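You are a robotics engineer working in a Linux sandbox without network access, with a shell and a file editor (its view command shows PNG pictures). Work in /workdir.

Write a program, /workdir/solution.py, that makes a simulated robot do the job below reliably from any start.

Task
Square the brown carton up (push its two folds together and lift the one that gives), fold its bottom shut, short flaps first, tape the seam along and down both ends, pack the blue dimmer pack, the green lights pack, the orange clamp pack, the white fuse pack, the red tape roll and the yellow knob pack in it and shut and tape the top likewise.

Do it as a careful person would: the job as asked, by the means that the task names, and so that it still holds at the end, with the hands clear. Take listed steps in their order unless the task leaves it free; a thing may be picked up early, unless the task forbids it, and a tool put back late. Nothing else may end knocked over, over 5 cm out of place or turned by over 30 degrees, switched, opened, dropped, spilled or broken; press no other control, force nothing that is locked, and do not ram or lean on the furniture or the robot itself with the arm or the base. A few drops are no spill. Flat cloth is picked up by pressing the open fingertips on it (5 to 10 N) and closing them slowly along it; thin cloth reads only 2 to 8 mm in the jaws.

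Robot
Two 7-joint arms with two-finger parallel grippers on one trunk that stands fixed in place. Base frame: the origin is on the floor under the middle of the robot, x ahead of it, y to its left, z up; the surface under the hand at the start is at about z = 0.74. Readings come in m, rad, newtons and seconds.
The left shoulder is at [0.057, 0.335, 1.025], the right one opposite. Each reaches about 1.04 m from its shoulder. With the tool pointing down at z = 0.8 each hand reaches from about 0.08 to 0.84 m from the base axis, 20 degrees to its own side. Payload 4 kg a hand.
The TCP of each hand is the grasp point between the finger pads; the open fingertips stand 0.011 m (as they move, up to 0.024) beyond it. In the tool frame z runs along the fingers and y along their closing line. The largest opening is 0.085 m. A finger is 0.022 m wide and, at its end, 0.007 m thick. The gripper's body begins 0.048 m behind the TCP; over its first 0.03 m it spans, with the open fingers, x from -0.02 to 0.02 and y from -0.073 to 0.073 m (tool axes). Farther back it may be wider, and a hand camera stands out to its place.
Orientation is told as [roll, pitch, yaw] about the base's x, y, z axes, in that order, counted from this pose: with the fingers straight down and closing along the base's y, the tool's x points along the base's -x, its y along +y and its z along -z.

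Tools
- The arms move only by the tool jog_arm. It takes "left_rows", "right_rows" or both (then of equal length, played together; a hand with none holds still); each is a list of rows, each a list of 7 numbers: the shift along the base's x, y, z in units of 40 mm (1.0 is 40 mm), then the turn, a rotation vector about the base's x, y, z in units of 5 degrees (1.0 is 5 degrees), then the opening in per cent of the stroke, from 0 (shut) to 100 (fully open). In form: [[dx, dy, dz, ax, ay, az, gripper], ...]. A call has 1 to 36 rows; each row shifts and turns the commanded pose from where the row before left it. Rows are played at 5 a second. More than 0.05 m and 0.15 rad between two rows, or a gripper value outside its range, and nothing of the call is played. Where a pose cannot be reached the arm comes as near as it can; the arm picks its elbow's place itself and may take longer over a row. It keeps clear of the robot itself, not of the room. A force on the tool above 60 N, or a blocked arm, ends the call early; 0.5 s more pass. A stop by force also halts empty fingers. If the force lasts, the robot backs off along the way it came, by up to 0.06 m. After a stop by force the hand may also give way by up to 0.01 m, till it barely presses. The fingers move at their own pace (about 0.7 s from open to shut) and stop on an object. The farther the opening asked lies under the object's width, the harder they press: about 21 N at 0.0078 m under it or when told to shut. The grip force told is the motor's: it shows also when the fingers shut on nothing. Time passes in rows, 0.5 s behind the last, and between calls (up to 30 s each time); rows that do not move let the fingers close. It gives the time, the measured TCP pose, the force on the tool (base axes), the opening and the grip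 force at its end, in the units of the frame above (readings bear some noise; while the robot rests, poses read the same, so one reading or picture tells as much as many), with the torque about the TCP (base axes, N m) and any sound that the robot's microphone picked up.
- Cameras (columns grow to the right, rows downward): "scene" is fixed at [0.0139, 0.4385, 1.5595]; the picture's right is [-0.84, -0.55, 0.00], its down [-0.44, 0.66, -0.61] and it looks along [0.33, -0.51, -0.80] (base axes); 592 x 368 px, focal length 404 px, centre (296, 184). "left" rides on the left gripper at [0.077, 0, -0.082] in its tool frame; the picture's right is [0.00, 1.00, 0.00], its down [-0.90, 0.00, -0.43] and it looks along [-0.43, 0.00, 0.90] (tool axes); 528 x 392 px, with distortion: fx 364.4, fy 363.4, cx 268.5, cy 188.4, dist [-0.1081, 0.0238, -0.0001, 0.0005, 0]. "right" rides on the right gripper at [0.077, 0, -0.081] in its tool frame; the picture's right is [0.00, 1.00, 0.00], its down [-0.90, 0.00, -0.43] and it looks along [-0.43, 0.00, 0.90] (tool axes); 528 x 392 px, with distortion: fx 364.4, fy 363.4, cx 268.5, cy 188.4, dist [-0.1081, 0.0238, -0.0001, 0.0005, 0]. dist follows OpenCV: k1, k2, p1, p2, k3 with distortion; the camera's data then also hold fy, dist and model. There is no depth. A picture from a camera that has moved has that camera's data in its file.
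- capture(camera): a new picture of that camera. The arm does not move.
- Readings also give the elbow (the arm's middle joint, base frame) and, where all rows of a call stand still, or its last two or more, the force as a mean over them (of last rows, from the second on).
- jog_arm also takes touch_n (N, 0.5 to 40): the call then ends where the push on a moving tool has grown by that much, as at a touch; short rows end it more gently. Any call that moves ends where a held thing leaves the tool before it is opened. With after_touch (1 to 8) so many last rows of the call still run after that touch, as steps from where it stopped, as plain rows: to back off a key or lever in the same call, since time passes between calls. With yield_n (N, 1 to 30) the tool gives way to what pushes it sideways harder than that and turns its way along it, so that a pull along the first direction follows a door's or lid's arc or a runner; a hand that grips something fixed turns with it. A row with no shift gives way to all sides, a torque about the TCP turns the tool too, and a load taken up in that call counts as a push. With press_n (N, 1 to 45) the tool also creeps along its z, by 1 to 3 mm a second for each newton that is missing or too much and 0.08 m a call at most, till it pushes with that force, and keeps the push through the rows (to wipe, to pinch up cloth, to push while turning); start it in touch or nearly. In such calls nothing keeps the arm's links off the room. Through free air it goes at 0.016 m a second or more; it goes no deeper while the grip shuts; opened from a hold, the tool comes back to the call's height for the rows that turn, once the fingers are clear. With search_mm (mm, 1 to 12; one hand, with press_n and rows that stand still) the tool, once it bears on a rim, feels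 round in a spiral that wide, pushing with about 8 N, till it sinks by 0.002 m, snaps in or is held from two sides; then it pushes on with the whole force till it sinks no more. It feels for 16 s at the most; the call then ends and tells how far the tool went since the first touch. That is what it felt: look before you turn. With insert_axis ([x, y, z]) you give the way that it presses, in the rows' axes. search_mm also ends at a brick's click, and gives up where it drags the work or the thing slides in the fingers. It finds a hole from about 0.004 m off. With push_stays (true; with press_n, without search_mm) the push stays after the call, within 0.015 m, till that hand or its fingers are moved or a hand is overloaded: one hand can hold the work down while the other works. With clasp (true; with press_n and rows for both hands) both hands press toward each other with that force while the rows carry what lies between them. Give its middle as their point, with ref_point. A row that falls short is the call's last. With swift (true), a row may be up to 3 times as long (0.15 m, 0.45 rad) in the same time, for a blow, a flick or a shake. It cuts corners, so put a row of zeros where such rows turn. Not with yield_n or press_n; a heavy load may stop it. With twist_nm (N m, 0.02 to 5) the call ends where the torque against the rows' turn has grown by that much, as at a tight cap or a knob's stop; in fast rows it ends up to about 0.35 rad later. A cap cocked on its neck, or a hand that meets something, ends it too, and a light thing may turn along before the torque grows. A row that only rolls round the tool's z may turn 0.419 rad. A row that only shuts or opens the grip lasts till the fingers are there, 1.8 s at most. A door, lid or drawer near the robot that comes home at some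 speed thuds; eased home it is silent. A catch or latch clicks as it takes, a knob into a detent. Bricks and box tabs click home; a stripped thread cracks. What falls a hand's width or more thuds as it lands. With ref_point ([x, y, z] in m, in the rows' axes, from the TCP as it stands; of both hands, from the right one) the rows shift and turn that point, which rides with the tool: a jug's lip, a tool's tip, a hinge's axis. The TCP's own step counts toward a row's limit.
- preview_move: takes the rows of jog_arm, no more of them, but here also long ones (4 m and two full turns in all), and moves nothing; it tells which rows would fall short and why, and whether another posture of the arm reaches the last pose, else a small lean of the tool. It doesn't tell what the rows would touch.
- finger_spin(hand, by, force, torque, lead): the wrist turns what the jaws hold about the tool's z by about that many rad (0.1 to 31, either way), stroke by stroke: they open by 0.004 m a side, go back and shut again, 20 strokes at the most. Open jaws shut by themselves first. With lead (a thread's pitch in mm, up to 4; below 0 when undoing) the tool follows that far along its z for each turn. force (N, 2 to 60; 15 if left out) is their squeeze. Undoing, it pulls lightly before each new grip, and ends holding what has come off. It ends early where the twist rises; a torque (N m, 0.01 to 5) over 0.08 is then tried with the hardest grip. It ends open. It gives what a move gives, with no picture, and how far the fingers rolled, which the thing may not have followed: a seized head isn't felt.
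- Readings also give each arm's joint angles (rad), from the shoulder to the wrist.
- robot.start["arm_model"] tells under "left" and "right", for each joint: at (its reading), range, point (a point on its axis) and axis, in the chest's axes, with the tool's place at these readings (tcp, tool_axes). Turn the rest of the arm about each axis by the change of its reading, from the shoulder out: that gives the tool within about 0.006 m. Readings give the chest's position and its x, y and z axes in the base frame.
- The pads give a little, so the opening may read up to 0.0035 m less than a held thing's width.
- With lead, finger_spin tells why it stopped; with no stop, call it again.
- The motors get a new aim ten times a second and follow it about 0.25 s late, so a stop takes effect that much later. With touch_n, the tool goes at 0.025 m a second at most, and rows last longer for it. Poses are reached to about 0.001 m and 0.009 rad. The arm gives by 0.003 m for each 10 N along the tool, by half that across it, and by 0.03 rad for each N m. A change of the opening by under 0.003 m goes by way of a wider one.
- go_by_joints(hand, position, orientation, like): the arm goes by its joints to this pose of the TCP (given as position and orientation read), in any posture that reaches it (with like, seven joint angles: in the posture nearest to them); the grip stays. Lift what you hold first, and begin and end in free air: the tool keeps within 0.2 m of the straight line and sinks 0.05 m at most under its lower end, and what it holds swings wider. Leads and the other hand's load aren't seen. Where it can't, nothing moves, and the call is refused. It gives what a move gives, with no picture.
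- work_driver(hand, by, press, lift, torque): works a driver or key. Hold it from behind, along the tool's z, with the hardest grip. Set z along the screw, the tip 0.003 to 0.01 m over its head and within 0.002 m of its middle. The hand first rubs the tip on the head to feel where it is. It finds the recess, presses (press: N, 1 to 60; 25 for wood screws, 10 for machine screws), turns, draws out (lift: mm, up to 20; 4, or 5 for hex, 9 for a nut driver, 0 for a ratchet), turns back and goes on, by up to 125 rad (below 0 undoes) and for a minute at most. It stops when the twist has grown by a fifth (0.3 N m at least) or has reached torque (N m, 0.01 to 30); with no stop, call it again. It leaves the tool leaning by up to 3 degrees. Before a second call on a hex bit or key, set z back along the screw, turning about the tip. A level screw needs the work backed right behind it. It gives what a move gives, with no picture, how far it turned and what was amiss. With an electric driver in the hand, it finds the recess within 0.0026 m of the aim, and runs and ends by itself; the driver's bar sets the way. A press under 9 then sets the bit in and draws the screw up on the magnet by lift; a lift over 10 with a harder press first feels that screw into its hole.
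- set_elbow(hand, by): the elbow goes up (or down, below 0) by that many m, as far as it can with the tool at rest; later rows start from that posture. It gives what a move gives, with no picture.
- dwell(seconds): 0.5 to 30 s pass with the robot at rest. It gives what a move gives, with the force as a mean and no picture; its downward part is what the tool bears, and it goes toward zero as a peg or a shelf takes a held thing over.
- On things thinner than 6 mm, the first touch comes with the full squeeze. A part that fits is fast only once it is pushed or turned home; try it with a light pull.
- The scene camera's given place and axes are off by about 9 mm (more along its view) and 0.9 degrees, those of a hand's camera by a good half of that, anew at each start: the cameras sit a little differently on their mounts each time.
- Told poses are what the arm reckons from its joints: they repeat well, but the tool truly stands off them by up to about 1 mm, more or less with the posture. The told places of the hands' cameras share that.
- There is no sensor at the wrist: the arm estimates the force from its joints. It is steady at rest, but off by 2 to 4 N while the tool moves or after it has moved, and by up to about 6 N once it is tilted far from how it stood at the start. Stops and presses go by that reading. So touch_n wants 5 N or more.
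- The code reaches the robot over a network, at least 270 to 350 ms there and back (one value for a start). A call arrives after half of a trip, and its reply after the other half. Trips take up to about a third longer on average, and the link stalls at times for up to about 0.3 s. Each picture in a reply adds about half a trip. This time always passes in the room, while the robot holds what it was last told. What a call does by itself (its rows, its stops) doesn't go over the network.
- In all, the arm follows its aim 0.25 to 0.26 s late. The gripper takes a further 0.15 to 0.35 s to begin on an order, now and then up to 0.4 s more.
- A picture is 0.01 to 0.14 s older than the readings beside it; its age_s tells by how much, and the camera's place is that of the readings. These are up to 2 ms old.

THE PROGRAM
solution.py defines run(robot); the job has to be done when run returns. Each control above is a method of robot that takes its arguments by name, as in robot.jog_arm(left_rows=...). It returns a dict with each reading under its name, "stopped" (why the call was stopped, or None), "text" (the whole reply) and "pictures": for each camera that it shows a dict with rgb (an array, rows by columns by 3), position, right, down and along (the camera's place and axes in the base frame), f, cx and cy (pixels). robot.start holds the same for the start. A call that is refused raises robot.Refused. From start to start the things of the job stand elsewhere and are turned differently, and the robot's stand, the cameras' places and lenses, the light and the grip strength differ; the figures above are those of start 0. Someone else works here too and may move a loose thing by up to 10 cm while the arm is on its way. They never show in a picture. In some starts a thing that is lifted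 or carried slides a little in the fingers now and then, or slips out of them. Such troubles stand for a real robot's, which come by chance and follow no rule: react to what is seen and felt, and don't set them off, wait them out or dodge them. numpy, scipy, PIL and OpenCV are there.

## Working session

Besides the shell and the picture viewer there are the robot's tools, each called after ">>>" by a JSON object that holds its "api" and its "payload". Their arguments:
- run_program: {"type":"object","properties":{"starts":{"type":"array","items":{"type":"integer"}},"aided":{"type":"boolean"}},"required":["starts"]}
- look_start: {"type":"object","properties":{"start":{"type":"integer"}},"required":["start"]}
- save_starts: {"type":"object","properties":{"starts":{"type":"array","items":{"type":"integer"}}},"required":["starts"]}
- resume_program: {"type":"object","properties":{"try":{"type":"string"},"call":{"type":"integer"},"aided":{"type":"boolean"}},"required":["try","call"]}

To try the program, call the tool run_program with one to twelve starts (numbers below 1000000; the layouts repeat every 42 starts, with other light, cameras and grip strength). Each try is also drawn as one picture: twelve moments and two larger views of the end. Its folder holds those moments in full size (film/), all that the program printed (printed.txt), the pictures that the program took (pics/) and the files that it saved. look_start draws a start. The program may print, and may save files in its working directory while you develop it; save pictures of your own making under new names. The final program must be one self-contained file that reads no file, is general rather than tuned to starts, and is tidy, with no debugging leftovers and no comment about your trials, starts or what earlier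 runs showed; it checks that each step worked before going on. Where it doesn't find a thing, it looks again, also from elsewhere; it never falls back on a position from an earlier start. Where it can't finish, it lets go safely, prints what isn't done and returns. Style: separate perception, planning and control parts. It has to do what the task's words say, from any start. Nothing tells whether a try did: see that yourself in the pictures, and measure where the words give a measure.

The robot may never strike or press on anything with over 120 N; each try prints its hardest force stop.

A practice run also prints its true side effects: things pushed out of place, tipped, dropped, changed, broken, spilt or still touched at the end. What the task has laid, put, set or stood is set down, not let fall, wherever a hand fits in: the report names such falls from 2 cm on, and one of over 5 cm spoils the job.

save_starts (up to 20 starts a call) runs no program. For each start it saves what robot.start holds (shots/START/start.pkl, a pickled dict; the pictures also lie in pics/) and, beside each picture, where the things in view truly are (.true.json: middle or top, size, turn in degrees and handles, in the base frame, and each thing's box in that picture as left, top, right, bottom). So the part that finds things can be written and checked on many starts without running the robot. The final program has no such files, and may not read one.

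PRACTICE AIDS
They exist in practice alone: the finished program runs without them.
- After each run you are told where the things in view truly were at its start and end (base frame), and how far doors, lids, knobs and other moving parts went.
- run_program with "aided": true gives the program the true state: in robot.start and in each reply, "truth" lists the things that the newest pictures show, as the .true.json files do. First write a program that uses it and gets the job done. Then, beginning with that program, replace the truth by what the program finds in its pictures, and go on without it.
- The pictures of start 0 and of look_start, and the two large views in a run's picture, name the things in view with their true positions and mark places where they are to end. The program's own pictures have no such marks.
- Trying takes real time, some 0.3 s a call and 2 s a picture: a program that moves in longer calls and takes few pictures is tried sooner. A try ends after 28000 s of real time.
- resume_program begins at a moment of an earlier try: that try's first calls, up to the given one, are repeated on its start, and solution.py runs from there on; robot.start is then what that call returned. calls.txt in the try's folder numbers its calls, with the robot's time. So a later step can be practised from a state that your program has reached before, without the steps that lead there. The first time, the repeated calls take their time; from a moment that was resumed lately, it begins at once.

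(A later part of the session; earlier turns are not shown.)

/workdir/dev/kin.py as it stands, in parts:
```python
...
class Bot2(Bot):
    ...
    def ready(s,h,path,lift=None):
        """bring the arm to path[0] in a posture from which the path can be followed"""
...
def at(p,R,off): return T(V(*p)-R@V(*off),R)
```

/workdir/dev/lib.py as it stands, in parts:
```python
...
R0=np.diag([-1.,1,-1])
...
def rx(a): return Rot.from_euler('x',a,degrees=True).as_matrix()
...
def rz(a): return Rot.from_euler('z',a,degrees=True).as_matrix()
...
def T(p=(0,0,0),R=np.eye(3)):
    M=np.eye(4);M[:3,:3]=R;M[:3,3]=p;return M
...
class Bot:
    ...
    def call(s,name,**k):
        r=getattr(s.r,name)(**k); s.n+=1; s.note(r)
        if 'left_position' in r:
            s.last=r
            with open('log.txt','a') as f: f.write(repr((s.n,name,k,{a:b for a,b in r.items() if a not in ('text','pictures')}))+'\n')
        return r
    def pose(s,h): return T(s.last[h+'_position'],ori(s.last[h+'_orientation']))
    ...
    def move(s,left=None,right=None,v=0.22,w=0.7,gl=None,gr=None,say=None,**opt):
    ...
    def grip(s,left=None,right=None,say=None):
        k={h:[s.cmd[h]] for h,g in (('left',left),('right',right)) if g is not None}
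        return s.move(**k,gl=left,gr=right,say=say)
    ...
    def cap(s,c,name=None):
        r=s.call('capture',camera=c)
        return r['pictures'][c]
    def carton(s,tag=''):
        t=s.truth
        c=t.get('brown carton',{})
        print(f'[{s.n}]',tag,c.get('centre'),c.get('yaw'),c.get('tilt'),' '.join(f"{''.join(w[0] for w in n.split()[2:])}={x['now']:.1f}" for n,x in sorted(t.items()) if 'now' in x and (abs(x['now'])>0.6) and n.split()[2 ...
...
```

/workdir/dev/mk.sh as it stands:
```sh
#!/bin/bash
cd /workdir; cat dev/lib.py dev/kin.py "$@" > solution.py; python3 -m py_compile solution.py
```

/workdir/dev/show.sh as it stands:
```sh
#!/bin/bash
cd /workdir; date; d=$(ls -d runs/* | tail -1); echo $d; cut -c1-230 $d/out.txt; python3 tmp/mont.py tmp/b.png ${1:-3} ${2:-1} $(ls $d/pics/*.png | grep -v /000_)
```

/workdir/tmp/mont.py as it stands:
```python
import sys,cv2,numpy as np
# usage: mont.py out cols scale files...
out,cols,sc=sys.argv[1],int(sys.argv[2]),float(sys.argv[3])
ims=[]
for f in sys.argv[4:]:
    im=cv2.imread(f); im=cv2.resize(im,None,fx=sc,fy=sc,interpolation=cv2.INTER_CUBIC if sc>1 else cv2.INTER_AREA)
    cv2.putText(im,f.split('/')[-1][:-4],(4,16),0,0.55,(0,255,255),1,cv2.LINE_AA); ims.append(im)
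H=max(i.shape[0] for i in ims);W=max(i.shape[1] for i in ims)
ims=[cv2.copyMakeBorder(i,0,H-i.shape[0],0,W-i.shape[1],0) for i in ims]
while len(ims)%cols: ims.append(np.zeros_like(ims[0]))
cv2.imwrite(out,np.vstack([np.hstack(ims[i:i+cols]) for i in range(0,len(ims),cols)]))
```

View /workdir/tmp/b.png

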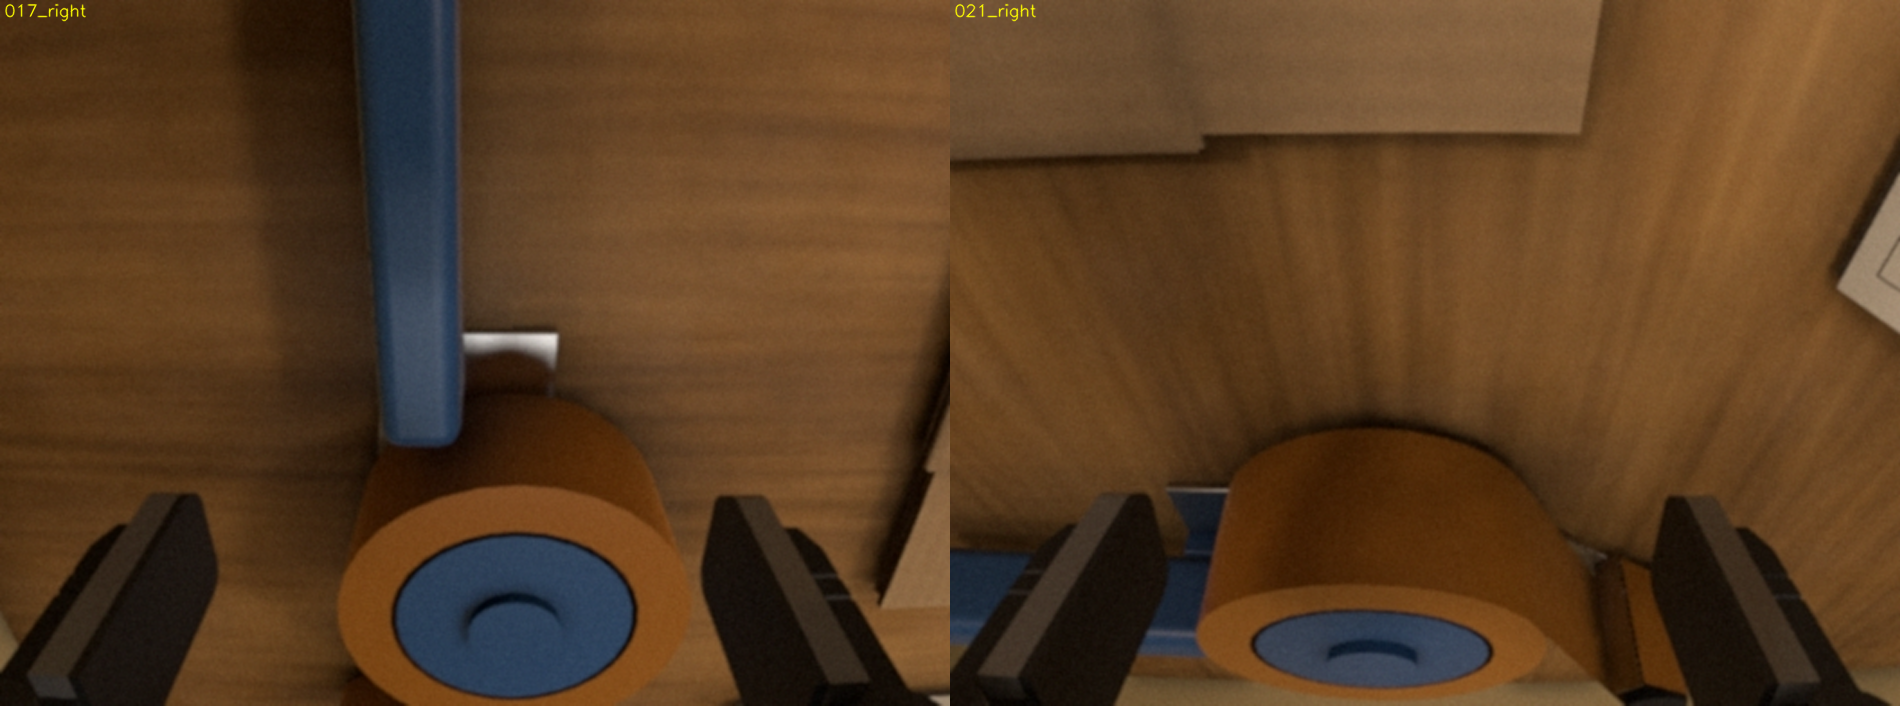

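```bash
cd /workdir; cat > dev/e3.py <<'E'
def main(robot):
    b=Bot2(robot)
    X=0.37
    RL=lambda a: rx(-a)@rz(-90)@R0
    RR=lambda a: rx(a)@R0
    W=0.045
    lo=(-0.011,0,0.011)
    ro=(0,-W/2,0.021); ru=(0,W/2+0.002,0.021)
    YL=-0.025
    def ang(): return b.truth['brown carton left wall']['now']
    b.ready('left',[at([X,YL+0.005,0.90],RL(6),lo),at([X,YL+0.005,0.7435],RL(6),lo),at([X,YL-0.1,0.75],RL(12),lo)])
    b.ready('right',[at([X,-0.375,0.88],RR(25),ro),at([X,-0.375,0.7485],RR(25),ro),at([X,-0.2,0.88],RR(0),ro)])
    b.grip(right=W/0.00085)
    # fingertip length at this opening
    b.move(right=at([X,-0.41,0.76],RR(0),ro),v=0.1)
    b.move(right=at([X,-0.41,0.735],RR(0),ro),v=0.03,say='table')
    b.move(right=at([X,-0.41,0.78],RR(25),ro),v=0.1)
    zl,zr=0.7425,0.747
    b.move(left=at([X,YL+0.003,zl],RL(6),lo),right=at([X,-0.37,zr],RR(25),ro),v=0.1)
    b.cap('scene')
    def rep(t): b.carton(t+str((b.pose('left')@[*lo,1])[1:3])+str((b.pose('right')@[*ro,1])[1:3]))
    d=0.016
    b.move(left=at([X,YL-d,zl],RL(6),lo),right=at([X,-0.365+d,zr],RR(25),ro),v=0.02);rep('push')
    def poses(a):
        t=np.radians(a); d=np.interp(a,[8,20,45],[0.016,0.005,0.002]); s=0.11*(1-np.cos(t))
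        return at([X,YL-s-d,zl],RL(6+a/15),lo),at([X,-0.225-s+d-0.14*np.cos(t),zr-0.005+0.14*np.sin(t)-0.015*(a/90)**2],RR(25),ro)
    for As in ((4,8,12,16,20),(30,45,60),(75,90)):
        P=[poses(a) for a in As]
        b.move(left=[p[0] for p in P],right=[p[1] for p in P],v=0.04);rep(f'a{As[-1]}')
        if ang()<10: return
    b.cap('scene')
    y0=-0.335+0.04
    top=lambda a,t,dz=-0.003: at([X,y0-0.14*np.cos(np.radians(a)),0.7465+0.137*np.sin(np.radians(a))+dz],RR(t),ru)
    b.move(right=top(90,25),v=0.02,say='press');rep('press')
    b.move(right=top(90,0),left=b.cmd['left'],v=0.05,w=0.4,say='level');rep('level')
    b.move(left=[T([0,0.03,0.0])@b.cmd['left'],T([0,0.1,0.2])@b.cmd['left']]);rep('left away')
    b.cap('scene')
    back=80
    for A,wait in ((125,0),(140,0),(140,10),(155,0),(168,0)):
        b.move(right=[top(a,0) for a in np.linspace(90,A,8)],v=0.06);rep(f'over{A}')
        b.cap('scene')
        if wait: b.call('dwell',seconds=wait)
        a0=ang()
        b.move(right=[top(a,0) for a in np.linspace(A,90,8)],v=0.06);rep('back')
        b.move(right=top(90,0,0.03),v=0.03);rep('free')
        b.call('dwell',seconds=2);rep('free')
        r=ang()
        if r<70: break
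        cy=b.truth['brown carton']['centre'][1]; y0=cy-0.1+0.04
        b.move(right=[top(r,0,0.03),top(r,0)],v=0.05)
        b.move(right=[top(a,0) for a in np.linspace(r,90,4)],v=0.05);rep('again')
    b.move(right=top(90,0,0.1));rep('end');b.cap('scene')
E
sed -i 's/(125,0),(140,0)/(140,0)/' dev/e3.py; dev/mk.sh dev/e3.py
```

```text
(no output)
```

>>> {"api": "run_program", "payload": {"starts": [19], "aided": true}}

```text
start 19: the program ran to its end; ended at 66 s after 28 calls; force stops 0; side effects: none; picture: runs/013_start19/film.png
truly, at the start (base frame, m): brown carton middle [0.37, -0.125, 0.742], turned -90.0 degrees; blue dimmer pack middle [0.49, 0.192, 0.771], turned -88.0 degrees; brown carton inside top [0.325, -0.125, 0.813], turned -90.0 degrees; green lights pack middle [0.49, 0.086, 0.771], turned -92.0 degrees; orange clamp pack middle [0.39, 0.192, 0.766], turned -93.0 degrees; white fuse pack middle [0.39, 0.086, 0.762], turned -86.0 degrees; red tape roll middle [0.292, 0.192, 0.76], turned -90.0 degrees; yellow knob pack middle [0.292, 0.086, 0.765], turned -94.0 degrees; carton leaflet middle [0.66, -0.195, 0.873], turned -90.0 degrees; brown carton back top flap middle [0.456, -0.265, 0.751], turned to 0.0 degrees (shut 90.0, open 0.0); brown carton back wall middle [0.37, -0.265, 0.751], turned to 178.0 degrees (shut 90.0, open 0.0); brown carton front top flap middle [0.456, -0.125, 0.742], turned to 0.0 degrees (shut 90.0, open 0.0); brown carton left top flap middle [0.452, -0.095, 0.748], turned to 0.0 degrees (shut 90.0, open 0.0); brown carton left wall middle [0.37, -0.095, 0.748], turned to 2.0 degrees (shut 90.0, open 0.0); goods board middle [0.39, 0.14, 0.745], turned -90.0 degrees; brown carton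 back bottom flap middle [0.284, -0.265, 0.751], turned to 0.0 degrees (shut 90.0, open 0.0)
truly, at the end (base frame, m): brown carton middle [0.376, -0.182, 0.742], turned -90.0 degrees; blue dimmer pack middle [0.49, 0.192, 0.771], turned -88.0 degrees; brown carton inside top [0.331, -0.182, 0.813], turned -90.0 degrees; green lights pack middle [0.49, 0.086, 0.771], turned -92.0 degrees; orange clamp pack middle [0.39, 0.192, 0.766], turned -93.0 degrees; white fuse pack middle [0.39, 0.086, 0.762], turned -86.0 degrees; red tape roll middle [0.292, 0.192, 0.76], turned -90.0 degrees; yellow knob pack middle [0.292, 0.086, 0.765], turned -94.0 degrees; brown carton back wall middle [0.376, -0.295, 0.828], turned to 143.9 degrees (shut 90.0, open 0.0); brown carton back bottom flap middle [0.29, -0.295, 0.828], turned to 0.0 degrees (shut 90.0, open 0.0); brown carton back top flap middle [0.462, -0.295, 0.828], turned to 0.0 degrees (shut 90.0, open 0.0); brown carton left wall middle [0.376, -0.137, 0.787], turned to 36.1 degrees (shut 90.0, open 0.0); brown carton left bottom flap middle [0.294, -0.137, 0.787], turned to 0.0 degrees (shut 90.0, open 0.0); brown carton left top flap middle [0.459, -0.137, 0.787], turned to 0.0 degrees (shut 90.0, open 0.0); goods board middle [0.39, 0.14, 0.745], turned -90.0 degrees; brown carton front bottom flap middle [0.29, -0.182, 0.742], turned to 0.1 degrees (shut 90.0, open 0.0)
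truly, parts that move: brown carton back top flap turns from 90 (shut) to 0 (open) degrees: 0 at the start, 0 to 0 on the way, 0 at the end; brown carton back wall turns from 90 (shut) to 0 (open) degrees: 178 at the start, 97.2 to 178 on the way, 143.9 at the end; brown carton front top flap turns from 90 (shut) to 0 (open) degrees: 0 at the start, 0 to 0.1 on the way, 0.1 at the end; brown carton left top flap turns from 90 (shut) to 0 (open) degrees: 0 at the start, 0 to 0 on the way, 0 at the end; brown carton left wall turns from 90 (shut) to 0 (open) degrees: 2 at the start, 2 to 82.8 on the way, 36.1 at the end; brown carton back bottom flap turns from 90 (shut) to 0 (open) degrees: 0 at the start, 0 to 0 on the way, 0 at the end; brown carton front bottom flap turns from 90 (shut) to 0 (open) degrees: 0 at the start, 0 to 0.1 on the way, 0.1 at the end; brown carton left bottom flap turns from 90 (shut) to 0 (open) degrees: 0 at the start, 0 to 0 on the way, 0 at the end
```

```bash
cd /workdir; dev/show.sh 3 0.8
```

```text
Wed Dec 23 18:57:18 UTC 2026
runs/013_start19
posture left [ 1.21  0.49  0.62  1.77  2.69 -0.94  1.19] cost 1.2 clear 0.101 margin 0.37 jump 0.07 transit 0.092 sink 0.000 (direct 104.7)
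posture right [ 0.12  0.41  0.81  2.09  2.46 -1.18  1.09] cost 1.6 clear 0.119 margin 0.25 jump 0.22 transit 0.126 sink 0.005 (direct 104.9)
[9] table right p [ 0.3701 -0.3865  0.761 ] err [0.1 1.  5. ] [-0.  -0.1 -0.1] F [-0.8  2.8 15. ] M [-0.25  0.15 -0.04] w 0.0492 4.6 el [ 0.31 -0.26  1.35]
[13] push[-0.0269  0.7426][-0.3637  0.7484] [0.372, -0.126, 0.742] -90.0 0 lw=2.4 FL [ 0.1 22.8  6.3] FR [ -3.  -22.6  -1.3]
[14] a20[-0.0309  0.7423][-0.3627  0.79  ] [0.372, -0.131, 0.744] -90.0 1 lw=16.9 FL [0.5 8.4 2.8] FR [-1.6 -5.9 -0.3]
[15] a60[-0.0758  0.743 ][-0.3531  0.8606] [0.371, -0.177, 0.742] -90.0 0 lw=56.9 FL [-0.3  8.5  3.5] FR [-2.2 -8.6  8. ]
[16] a90[-0.1195  0.7445][-0.3476  0.8739] [0.376, -0.222, 0.744] -90.0 1 lw=82.5 FL [-1.7 34.1  9.1] FR [ -2.7 -22.8  14.3]
[18] press right p [ 0.374  -0.3393  0.8965] err [  4.  -13.2   7.3] [-0.9 -0.6 -0.7] F [ -1.3 -22.4  15.6] M [-0.34 -0.13  0.14] w 0.0499 12.1 el [ 0.22 -0.32  1.41]
[18] press[-0.1203  0.7448][-0.3513  0.8681] [0.376, -0.223, 0.744] -90.0 1 lw=82.8 FL [-1.7 32.5  8.7] FR [ -1.3 -22.4  15.6]
  STOP stopped in row 6 (right hand): the held thing left the tool; the commanded pose is now the measured one
[19] level left p [ 0.3741 -0.1117  0.7531] err [0. 0. 0.] [0. 0. 0.] F [1.  1.8 0.4] M [-0.08  0.12 -0.1 ] w 0.0852 0.0 el [0.22 0.07 1.31]
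[19] level right p [ 0.3736 -0.3308  0.905 ] err [0. 0. 0.] [0. 0. 0.] F [-0.2 -1.1 -0.3] M [-0.32  0.09  0.07] w 0.0451 1.3 el [ 0.16 -0.28  1.43]
  TEXT ['stopped in row 6 (right hand): the held thing left the tool; the commanded pose is now the measured one']
[19] level[-0.1251  0.7452][-0.3511  0.8818] [0.375, -0.229, 0.742] -90.0 0 lw=80.5 FL [1.  1.8 0.4] FR [-0.2 -1.1 -0.3]
[20] left away[-0.0251  0.9447][-0.3504  0.8813] [0.376, -0.182, 0.742] -90.0 0 lw=36.1 FL [ 0.8  0.1 -4.1] FR [-2.6  0.7 -2.9]
[22] over140[-0.0253  0.9446][-0.2331  0.8316] [0.376, -0.182, 0.742] -90.0 0 lw=36.1 FL [ 0.5 -1.5 -0.5] FR [ 0.2  0.5 -0.4]
[24] back[-0.0253  0.9446][-0.3415  0.8798] [0.376, -0.182, 0.742] -90.0 0 lw=36.1 FL [ 1.4 -1.  -0.8] FR [-2.4  0.6  1.5]
[25] free[-0.0253  0.9446][-0.341   0.9132] [0.376, -0.182, 0.742] -90.0 0 lw=36.1 FL [ 1.3 -1.3 -1. ] FR [-1.  -0.9 -0.8]
[26] free[-0.0253  0.9446][-0.3413  0.913 ] [0.376, -0.182, 0.742] -90.0 0 lw=36.1 FL [ 1.8 -0.9 -0.9] FR [-0.5 -0.6 -0.8]
[27] end[-0.0253  0.9445][-0.3408  0.983 ] [0.376, -0.182, 0.742] -90.0 0 lw=36.1 FL [ 1.2 -0.1  0.4] FR [-1.5  1.1 -2. ]
```

View /workdir/tmp/b.png

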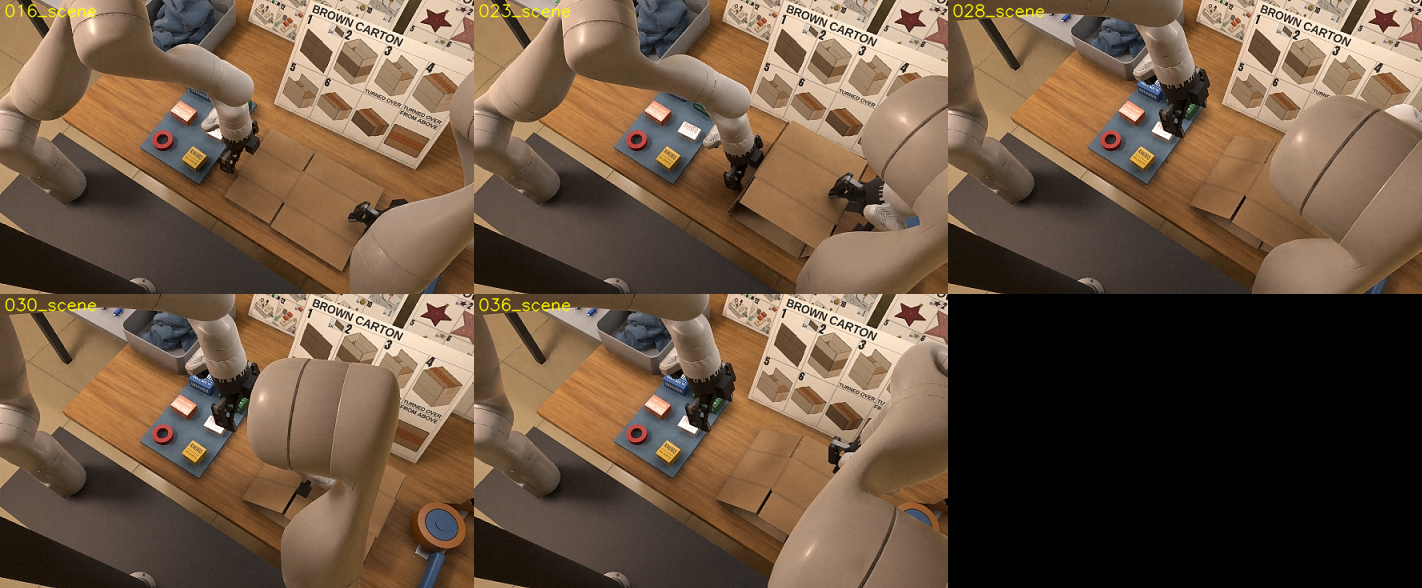

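View /workdir/runs/013_start19/film.png

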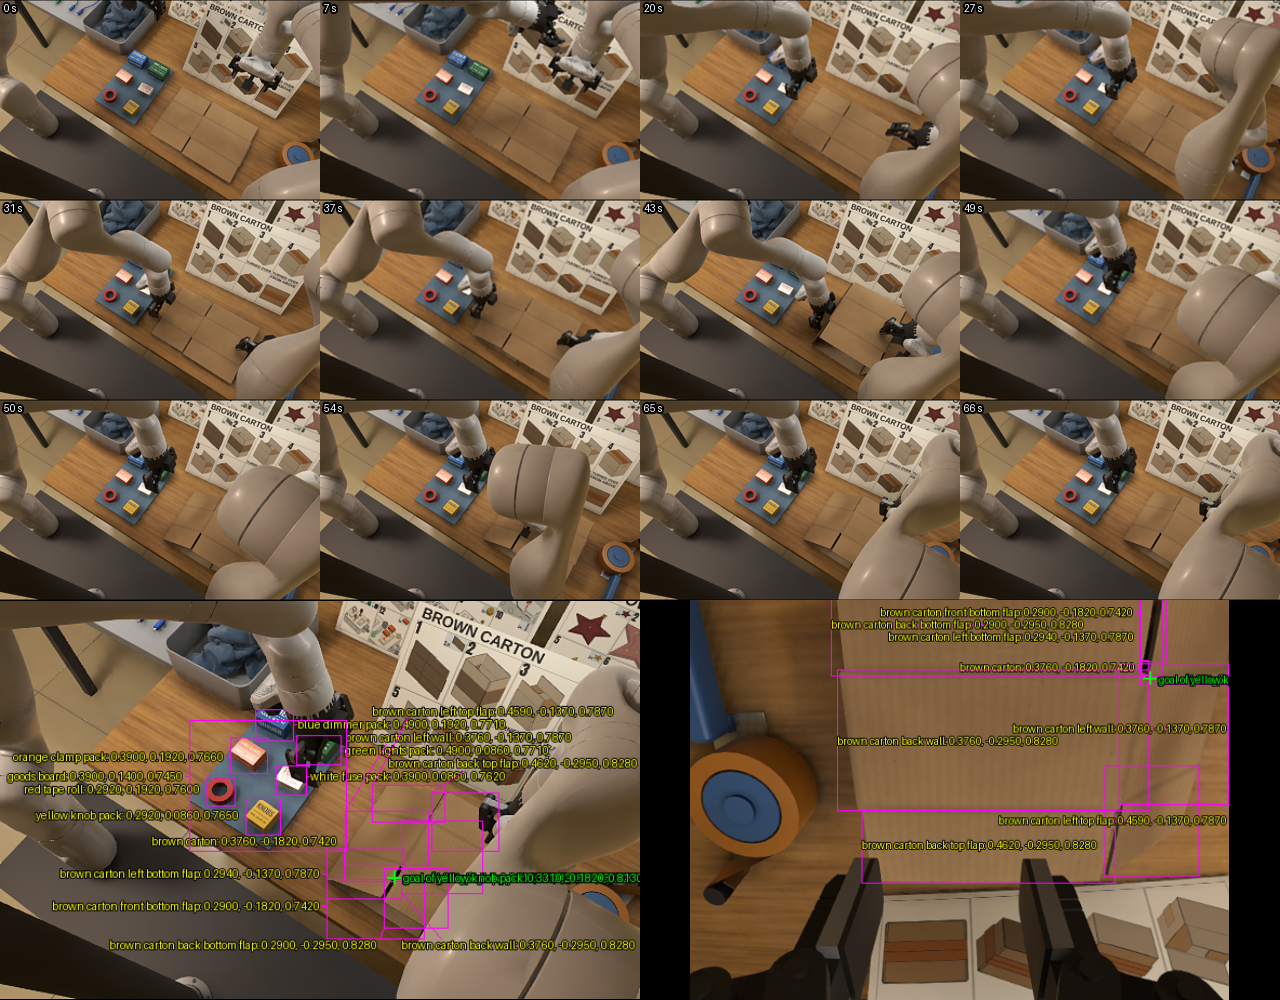

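```bash
cd /workdir; sed -i 's/RL(6+a\/15)/RL(6+max(0,a-40)*0.5)/; s/-0.015\*(a\/90)\*\*2/-0.003*(a\/90)**2/; s/return at(\[X,YL-s-d,zl\]/return at([X,YL-s-d,zl+0.003*a\/90]/' dev/e3.py; sed -i '/fingertip length/,+2d' dev/e3.py; dev/mk.sh dev/e3.py; grep -n "def poses" -A3 dev/e3.py
```

```text
21:    def poses(a):
22-        t=np.radians(a); d=np.interp(a,[8,20,45],[0.016,0.005,0.002]); s=0.11*(1-np.cos(t))
23-        return at([X,YL-s-d,zl+0.003*a/90],RL(6+max(0,a-40)*0.5),lo),at([X,-0.225-s+d-0.14*np.cos(t),zr-0.005+0.14*np.sin(t)-0.003*(a/90)**2],RR(25),ro)
24-    for As in ((4,8,12,16,20),(30,45,60),(75,90)):
```

>>> {"api": "run_program", "payload": {"starts": [19], "aided": true}}

```text
start 19: the program ran to its end; ended at 126 s after 50 calls; force stops 2, the hardest at 78 N; side effects: none; picture: runs/014_start19/film.png
truly, at the start (base frame, m): brown carton middle [0.37, -0.125, 0.742], turned -90.0 degrees; blue dimmer pack middle [0.49, 0.192, 0.771], turned -88.0 degrees; brown carton inside top [0.325, -0.125, 0.813], turned -90.0 degrees; green lights pack middle [0.49, 0.086, 0.771], turned -92.0 degrees; orange clamp pack middle [0.39, 0.192, 0.766], turned -93.0 degrees; white fuse pack middle [0.39, 0.086, 0.762], turned -86.0 degrees; red tape roll middle [0.292, 0.192, 0.76], turned -90.0 degrees; yellow knob pack middle [0.292, 0.086, 0.765], turned -94.0 degrees; carton leaflet middle [0.66, -0.195, 0.873], turned -90.0 degrees; brown carton back top flap middle [0.456, -0.265, 0.751], turned to 0.0 degrees (shut 90.0, open 0.0); brown carton back wall middle [0.37, -0.265, 0.751], turned to 178.0 degrees (shut 90.0, open 0.0); brown carton front top flap middle [0.456, -0.125, 0.742], turned to 0.0 degrees (shut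 90.0, open 0.0); brown carton left top flap middle [0.452, -0.095, 0.748], turned to 0.0 degrees (shut 90.0, open 0.0); brown carton left wall middle [0.37, -0.095, 0.748], turned to 2.0 degrees (shut 90.0, open 0.0); goods board middle [0.39, 0.14, 0.745], turned -90.0 degrees; brown carton back bottom flap middle [0.284, -0.265, 0.751], turned to 0.0 degrees (shut 90.0, open 0.0)
truly, at the end (base frame, m): brown carton middle [0.374, -0.282, 0.742], turned -91.0 degrees; blue dimmer pack middle [0.49, 0.192, 0.771], turned -88.0 degrees; green lights pack middle [0.49, 0.086, 0.771], turned -92.0 degrees; orange clamp pack middle [0.39, 0.192, 0.766], turned -93.0 degrees; white fuse pack middle [0.39, 0.086, 0.762], turned -86.0 degrees; red tape roll middle [0.292, 0.192, 0.76], turned -90.0 degrees; yellow knob pack middle [0.292, 0.086, 0.765], turned -94.0 degrees; brown carton back wall middle [0.374, -0.29, 0.885], turned to 93.1 degrees (shut 90.0, open 0.0); brown carton left wall middle [0.376, -0.184, 0.814], turned to 86.9 degrees (shut 90.0, open 0.0); brown carton right wall middle [0.373, -0.388, 0.814], turned to 86.9 degrees (shut 90.0, open 0.0); brown carton back bottom flap middle [0.288, -0.288, 0.885], turned to 0.0 degrees (shut 90.0, open 0.0); brown carton back top flap middle [0.461, -0.291, 0.885], turned to 0.0 degrees (shut 90.0, open 0.0); brown carton left bottom flap middle [0.294, -0.183, 0.814], turned to -0.0 degrees (shut 90.0, open 0.0); brown carton left top flap middle [0.458, -0.186, 0.814], turned to -0.0 degrees (shut 90.0, open 0.0); brown carton right bottom flap middle [0.29, -0.387, 0.813], turned to -0.0 degrees (shut 90.0, open 0.0); brown carton right top flap middle [0.455, -0.389, 0.813], turned to -0.0 degrees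 (shut 90.0, open 0.0)
truly, parts that move: brown carton back top flap turns from 90 (shut) to 0 (open) degrees: 0 at the start, 0 to 0 on the way, 0 at the end; brown carton back wall turns from 90 (shut) to 0 (open) degrees: 178 at the start, 45 to 178 on the way, 93.1 at the end; brown carton front top flap turns from 90 (shut) to 0 (open) degrees: 0 at the start, 0 to 0.3 on the way, 0.3 at the end; brown carton left top flap turns from 90 (shut) to 0 (open) degrees: 0 at the start, 0 to 0 on the way, -0 at the end; brown carton left wall turns from 90 (shut) to 0 (open) degrees: 2 at the start, 2 to 135 on the way, 86.9 at the end; brown carton back bottom flap turns from 90 (shut) to 0 (open) degrees: 0 at the start, 0 to 0 on the way, 0 at the end; brown carton front bottom flap turns from 90 (shut) to 0 (open) degrees: 0 at the start, 0 to 0.1 on the way, 0.1 at the end; brown carton left bottom flap turns from 90 (shut) to 0 (open) degrees: 0 at the start, 0 to 0 on the way, -0 at the end
```

```bash
cd /workdir; dev/show.sh 3 0.8
```

```text
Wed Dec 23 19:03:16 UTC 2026
runs/014_start19
posture left [ 1.21  0.49  0.62  1.77  2.69 -0.94  1.19] cost 1.2 clear 0.101 margin 0.37 jump 0.07 transit 0.092 sink 0.000 (direct 104.7)
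posture right [ 0.12  0.41  0.81  2.09  2.46 -1.18  1.09] cost 1.6 clear 0.119 margin 0.25 jump 0.22 transit 0.126 sink 0.005 (direct 104.9)
[11] push[-0.0272  0.7426][-0.3634  0.7478] [0.371, -0.127, 0.742] -90.0 0 lw=2.1 FL [-0.7 21.5  7.5] FR [ -1.9 -21.7   0.3]
[12] a20[-0.0318  0.7424][-0.3632  0.7902] [0.371, -0.132, 0.744] -90.0 1 lw=16.8 FL [2.4 6.7 0.9] FR [-1.5 -8.3 -0.4]
[13] a60[-0.0772  0.7454][-0.3508  0.863 ] [0.371, -0.178, 0.744] -90.0 1 lw=59.1 FL [-0.2  8.2  3.4] FR [-1.6 -3.7  2.6]
[14] a90[-0.1331  0.7489][-0.3347  0.8804] [0.372, -0.233, 0.747] -91.0 3 lw=94.4 FL [-2.2  9.9  9.8] FR [ 0.3 -1.4  2.1]
[16] press right p [ 0.3696 -0.3257  0.8963] err [-0.4  0.4  7.1] [ 1.2 -0.3  0.1] F [-3.4 -1.2 17.2] M [ 0.47 -0.02  0.22] w 0.0473 6.1 el [ 0.23 -0.31  1.41]
[16] press[-0.1348  0.7492][-0.3366  0.8675] [0.373, -0.234, 0.747] -90.0 3 lw=93.2 FL [-0.4  5.9  7.8] FR [-3.4 -1.2 17.2]
[17] level left p [ 0.3703 -0.1197  0.753 ] err [0.3 2.2 3.7] [ 0.2 -0.  -0.2] F [0.  5.4 8.3] M [ 0.31  0.14 -0.22] w 0.0881 4.4 el [0.36 0.19 1.29]
[17] level right p [ 0.3705 -0.3196  0.9059] err [ 0.5 -0.1  4.4] [ 0.7 -0.2 -0.1] F [-4.9 -1.9 10.6] M [ 0.15 -0.4   0.12] w 0.048 9.5 el [ 0.15 -0.25  1.43]
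[17] level[-0.1348  0.7492][-0.3418  0.8846] [0.374, -0.235, 0.746] -90.0 2 lw=89.4 FL [0.  5.4 8.3] FR [-4.9 -1.9 10.6]
  STOP stopped in row 4 (left hand): the held thing left the tool; the commanded pose is now the measured one
  TEXT ['stopped in row 4 (left hand): the held thing left the tool; the commanded pose is now the measured one']
[18] left away[-0.0976  0.7794][-0.3429  0.8849] [0.374, -0.227, 0.742] -90.0 0 lw=83.7 FL [ 3.2 -0.8  0. ] FR [-0.3 -1.5  3.8]
[20] over140[-0.0919  0.7737][-0.2458  0.85  ] [0.376, -0.248, 0.746] -91.0 3 lw=135.0 FL [  1.6  11.1 -19.7] FR [ -5.3 -18.5  38.9]
  STOP stopped in row 7 (right hand): the held thing left the tool; the commanded pose is now the measured one
  TEXT ['stopped in row 7 (right hand): the held thing left the tool; the commanded pose is now the measured one']
[22] back[-0.0977  0.7786][-0.2593  0.8574] [0.373, -0.257, 0.742] -91.0 0 lw=126.3 FL [ 0.1 -0.4 -1.5] FR [-1.   0.3  1. ]
[23] free[-0.0973  0.7783][-0.3429  0.913 ] [0.374, -0.257, 0.742] -91.0 0 lw=85.2 FL [ 0.5 -1.  -1.6] FR [-1.7  1.4 -1.1]
[24] free[-0.0973  0.7783][-0.343  0.913] [0.374, -0.257, 0.742] -91.0 0 lw=85.2 FL [ 0.4 -1.3 -1.4] FR [-1.   1.1 -0.6]
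[26] again[-0.0972  0.7784][-0.3658  0.8836] [0.374, -0.257, 0.742] -91.0 0 lw=86.3 FL [ 1.2 -0.8 -1.2] FR [-2.5 -1.4  8.9]
  STOP stopped in row 12 (right hand): the held thing left the tool; the commanded pose is now the measured one
  TEXT ['stopped in row 12 (right hand): the held thing left the tool; the commanded pose is now the measured one']
[27] over140[-0.0969  0.7782][-0.2892  0.86  ] [0.373, -0.265, 0.742] -91.0 0 lw=126.5 FL [ 1.8  0.  -0.3] FR [-1.8  1.   0. ]
[30] back[-0.0971  0.7784][-0.3645  0.8842] [0.373, -0.269, 0.742] -91.0 0 lw=91.8 FL [ 0.4 -1.8 -2.1] FR [-4.9  1.3  8.9]
  STOP stopped in row 3 (right hand): the held thing left the tool; the commanded pose is now the measured one
  TEXT ['stopped in row 3 (right hand): the held thing left the tool; the commanded pose is now the measured one']
[31] free[-0.0972  0.7783][-0.3648  0.8881] [0.373, -0.269, 0.742] -91.0 0 lw=87.8 FL [ 0.5 -1.2 -1.7] FR [-1.5  0.6 -0.9]
[32] free[-0.0972  0.7783][-0.3647  0.888 ] [0.373, -0.269, 0.742] -91.0 0 lw=87.4 FL [ 0.2 -0.6 -2.5] FR [-2.9 -0.6 -0.3]
[34] again[-0.0971  0.7784][-0.3765  0.8842] [0.373, -0.269, 0.742] -91.0 0 lw=86.9 FL [ 0.1 -1.9 -2.4] FR [-3.6 -2.3 10.6]
  STOP stopped in row 10 (right hand): the held thing left the tool; the commanded pose is now the measured one
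  TEXT ['stopped in row 10 (right hand): the held thing left the tool; the commanded pose is now the measured one']
[35] over155[-0.0971  0.7783][-0.3012  0.8589] [0.372, -0.279, 0.742] -91.0 0 lw=127.5 FL [ 1.7 -1.5 -2.2] FR [-2.6  0.7  0.2]
  STOP stopped in row 6 (right hand): the force on the tool passed its limit at 78 N (the readings are from after the stop); the commanded pose is now the measured one
  TEXT ['stopped in row 6 (right hand): the force on the tool passed its limit at 78 N (the readings are from after the stop); the commanded pose is now the measured one']
[37] back[-0.0972  0.7785][-0.2766  0.8438] [0.375, -0.271, 0.742] -91.0 0 lw=135.0 FL [ 1.1 -0.5 -1.5] FR [-1.7  2.4  5.6]
[38] free[-0.0972  0.7784][-0.3775  0.9132] [0.375, -0.271, 0.742] -91.0 0 lw=89.8 FL [ 0.2 -0.5 -1.5] FR [-0.4 -0.6 -1.6]
[39] free[-0.0972  0.7783][-0.3775  0.9134] [0.375, -0.271, 0.742] -91.0 0 lw=89.8 FL [ 1.2 -1.  -1.9] FR [-0.4 -1.2 -0.3]
[41] again[-0.0971  0.7784][-0.3801  0.8836] [0.375, -0.271, 0.742] -91.0 0 lw=86.2 FL [ 0.4 -1.3 -1.5] FR [-1.6 -0.5 10.3]
  STOP stopped in row 11 (right hand): the held thing left the tool; the commanded pose is now the measured one
  TEXT ['stopped in row 11 (right hand): the held thing left the tool; the commanded pose is now the measured one']
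[42] over168[-0.0971  0.7783][-0.3062  0.8601] [0.374, -0.282, 0.742] -91.0 0 lw=126.2 FL [ 1.4 -0.5 -1.9] FR [-0.5  0.   2. ]
  STOP stopped in row 6 (right hand): the force on the tool passed its limit at 73 N (the readings are from after the stop); the commanded pose is now the measured one
  TEXT ['stopped in row 6 (right hand): the force on the tool passed its limit at 73 N (the readings are from after the stop); the commanded pose is now the measured one']
[44] back[-0.0971  0.7784][-0.2884  0.843 ] [0.375, -0.282, 0.742] -91.0 0 lw=135.0 FL [ 1.5 -0.5 -1.4] FR [-1.8  0.   4.1]
[45] free[-0.0972  0.7783][-0.3788  0.9125] [0.374, -0.283, 0.742] -91.0 0 lw=90.9 FL [ 0.4 -1.7 -0.9] FR [-1.9 -0.4  0.5]
[46] free[-0.0972  0.7783][-0.3785  0.9123] [0.374, -0.283, 0.742] -91.0 0 lw=90.9 FL [ 0.8 -0.7  0.2] FR [-1.4 -0.8  0.2]
[48] again[-0.0971  0.7784][-0.3915  0.8834] [0.374, -0.283, 0.742] -91.0 0 lw=86.3 FL [-0.1  0.1  0. ] FR [-2.9 -2.  13.4]
  STOP stopped in row 3 (right hand): the held thing left the tool; the commanded pose is now the measured one
  TEXT ['stopped in row 3 (right hand): the held thing left the tool; the commanded pose is now the measured one']
[49] end[-0.0978  0.7787][-0.3903  0.9059] [0.374, -0.282, 0.742] -91.0 0 lw=86.9 FL [-0.4 -0.8 -1. ] FR [-3.2 -1.7 -1.1]
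```

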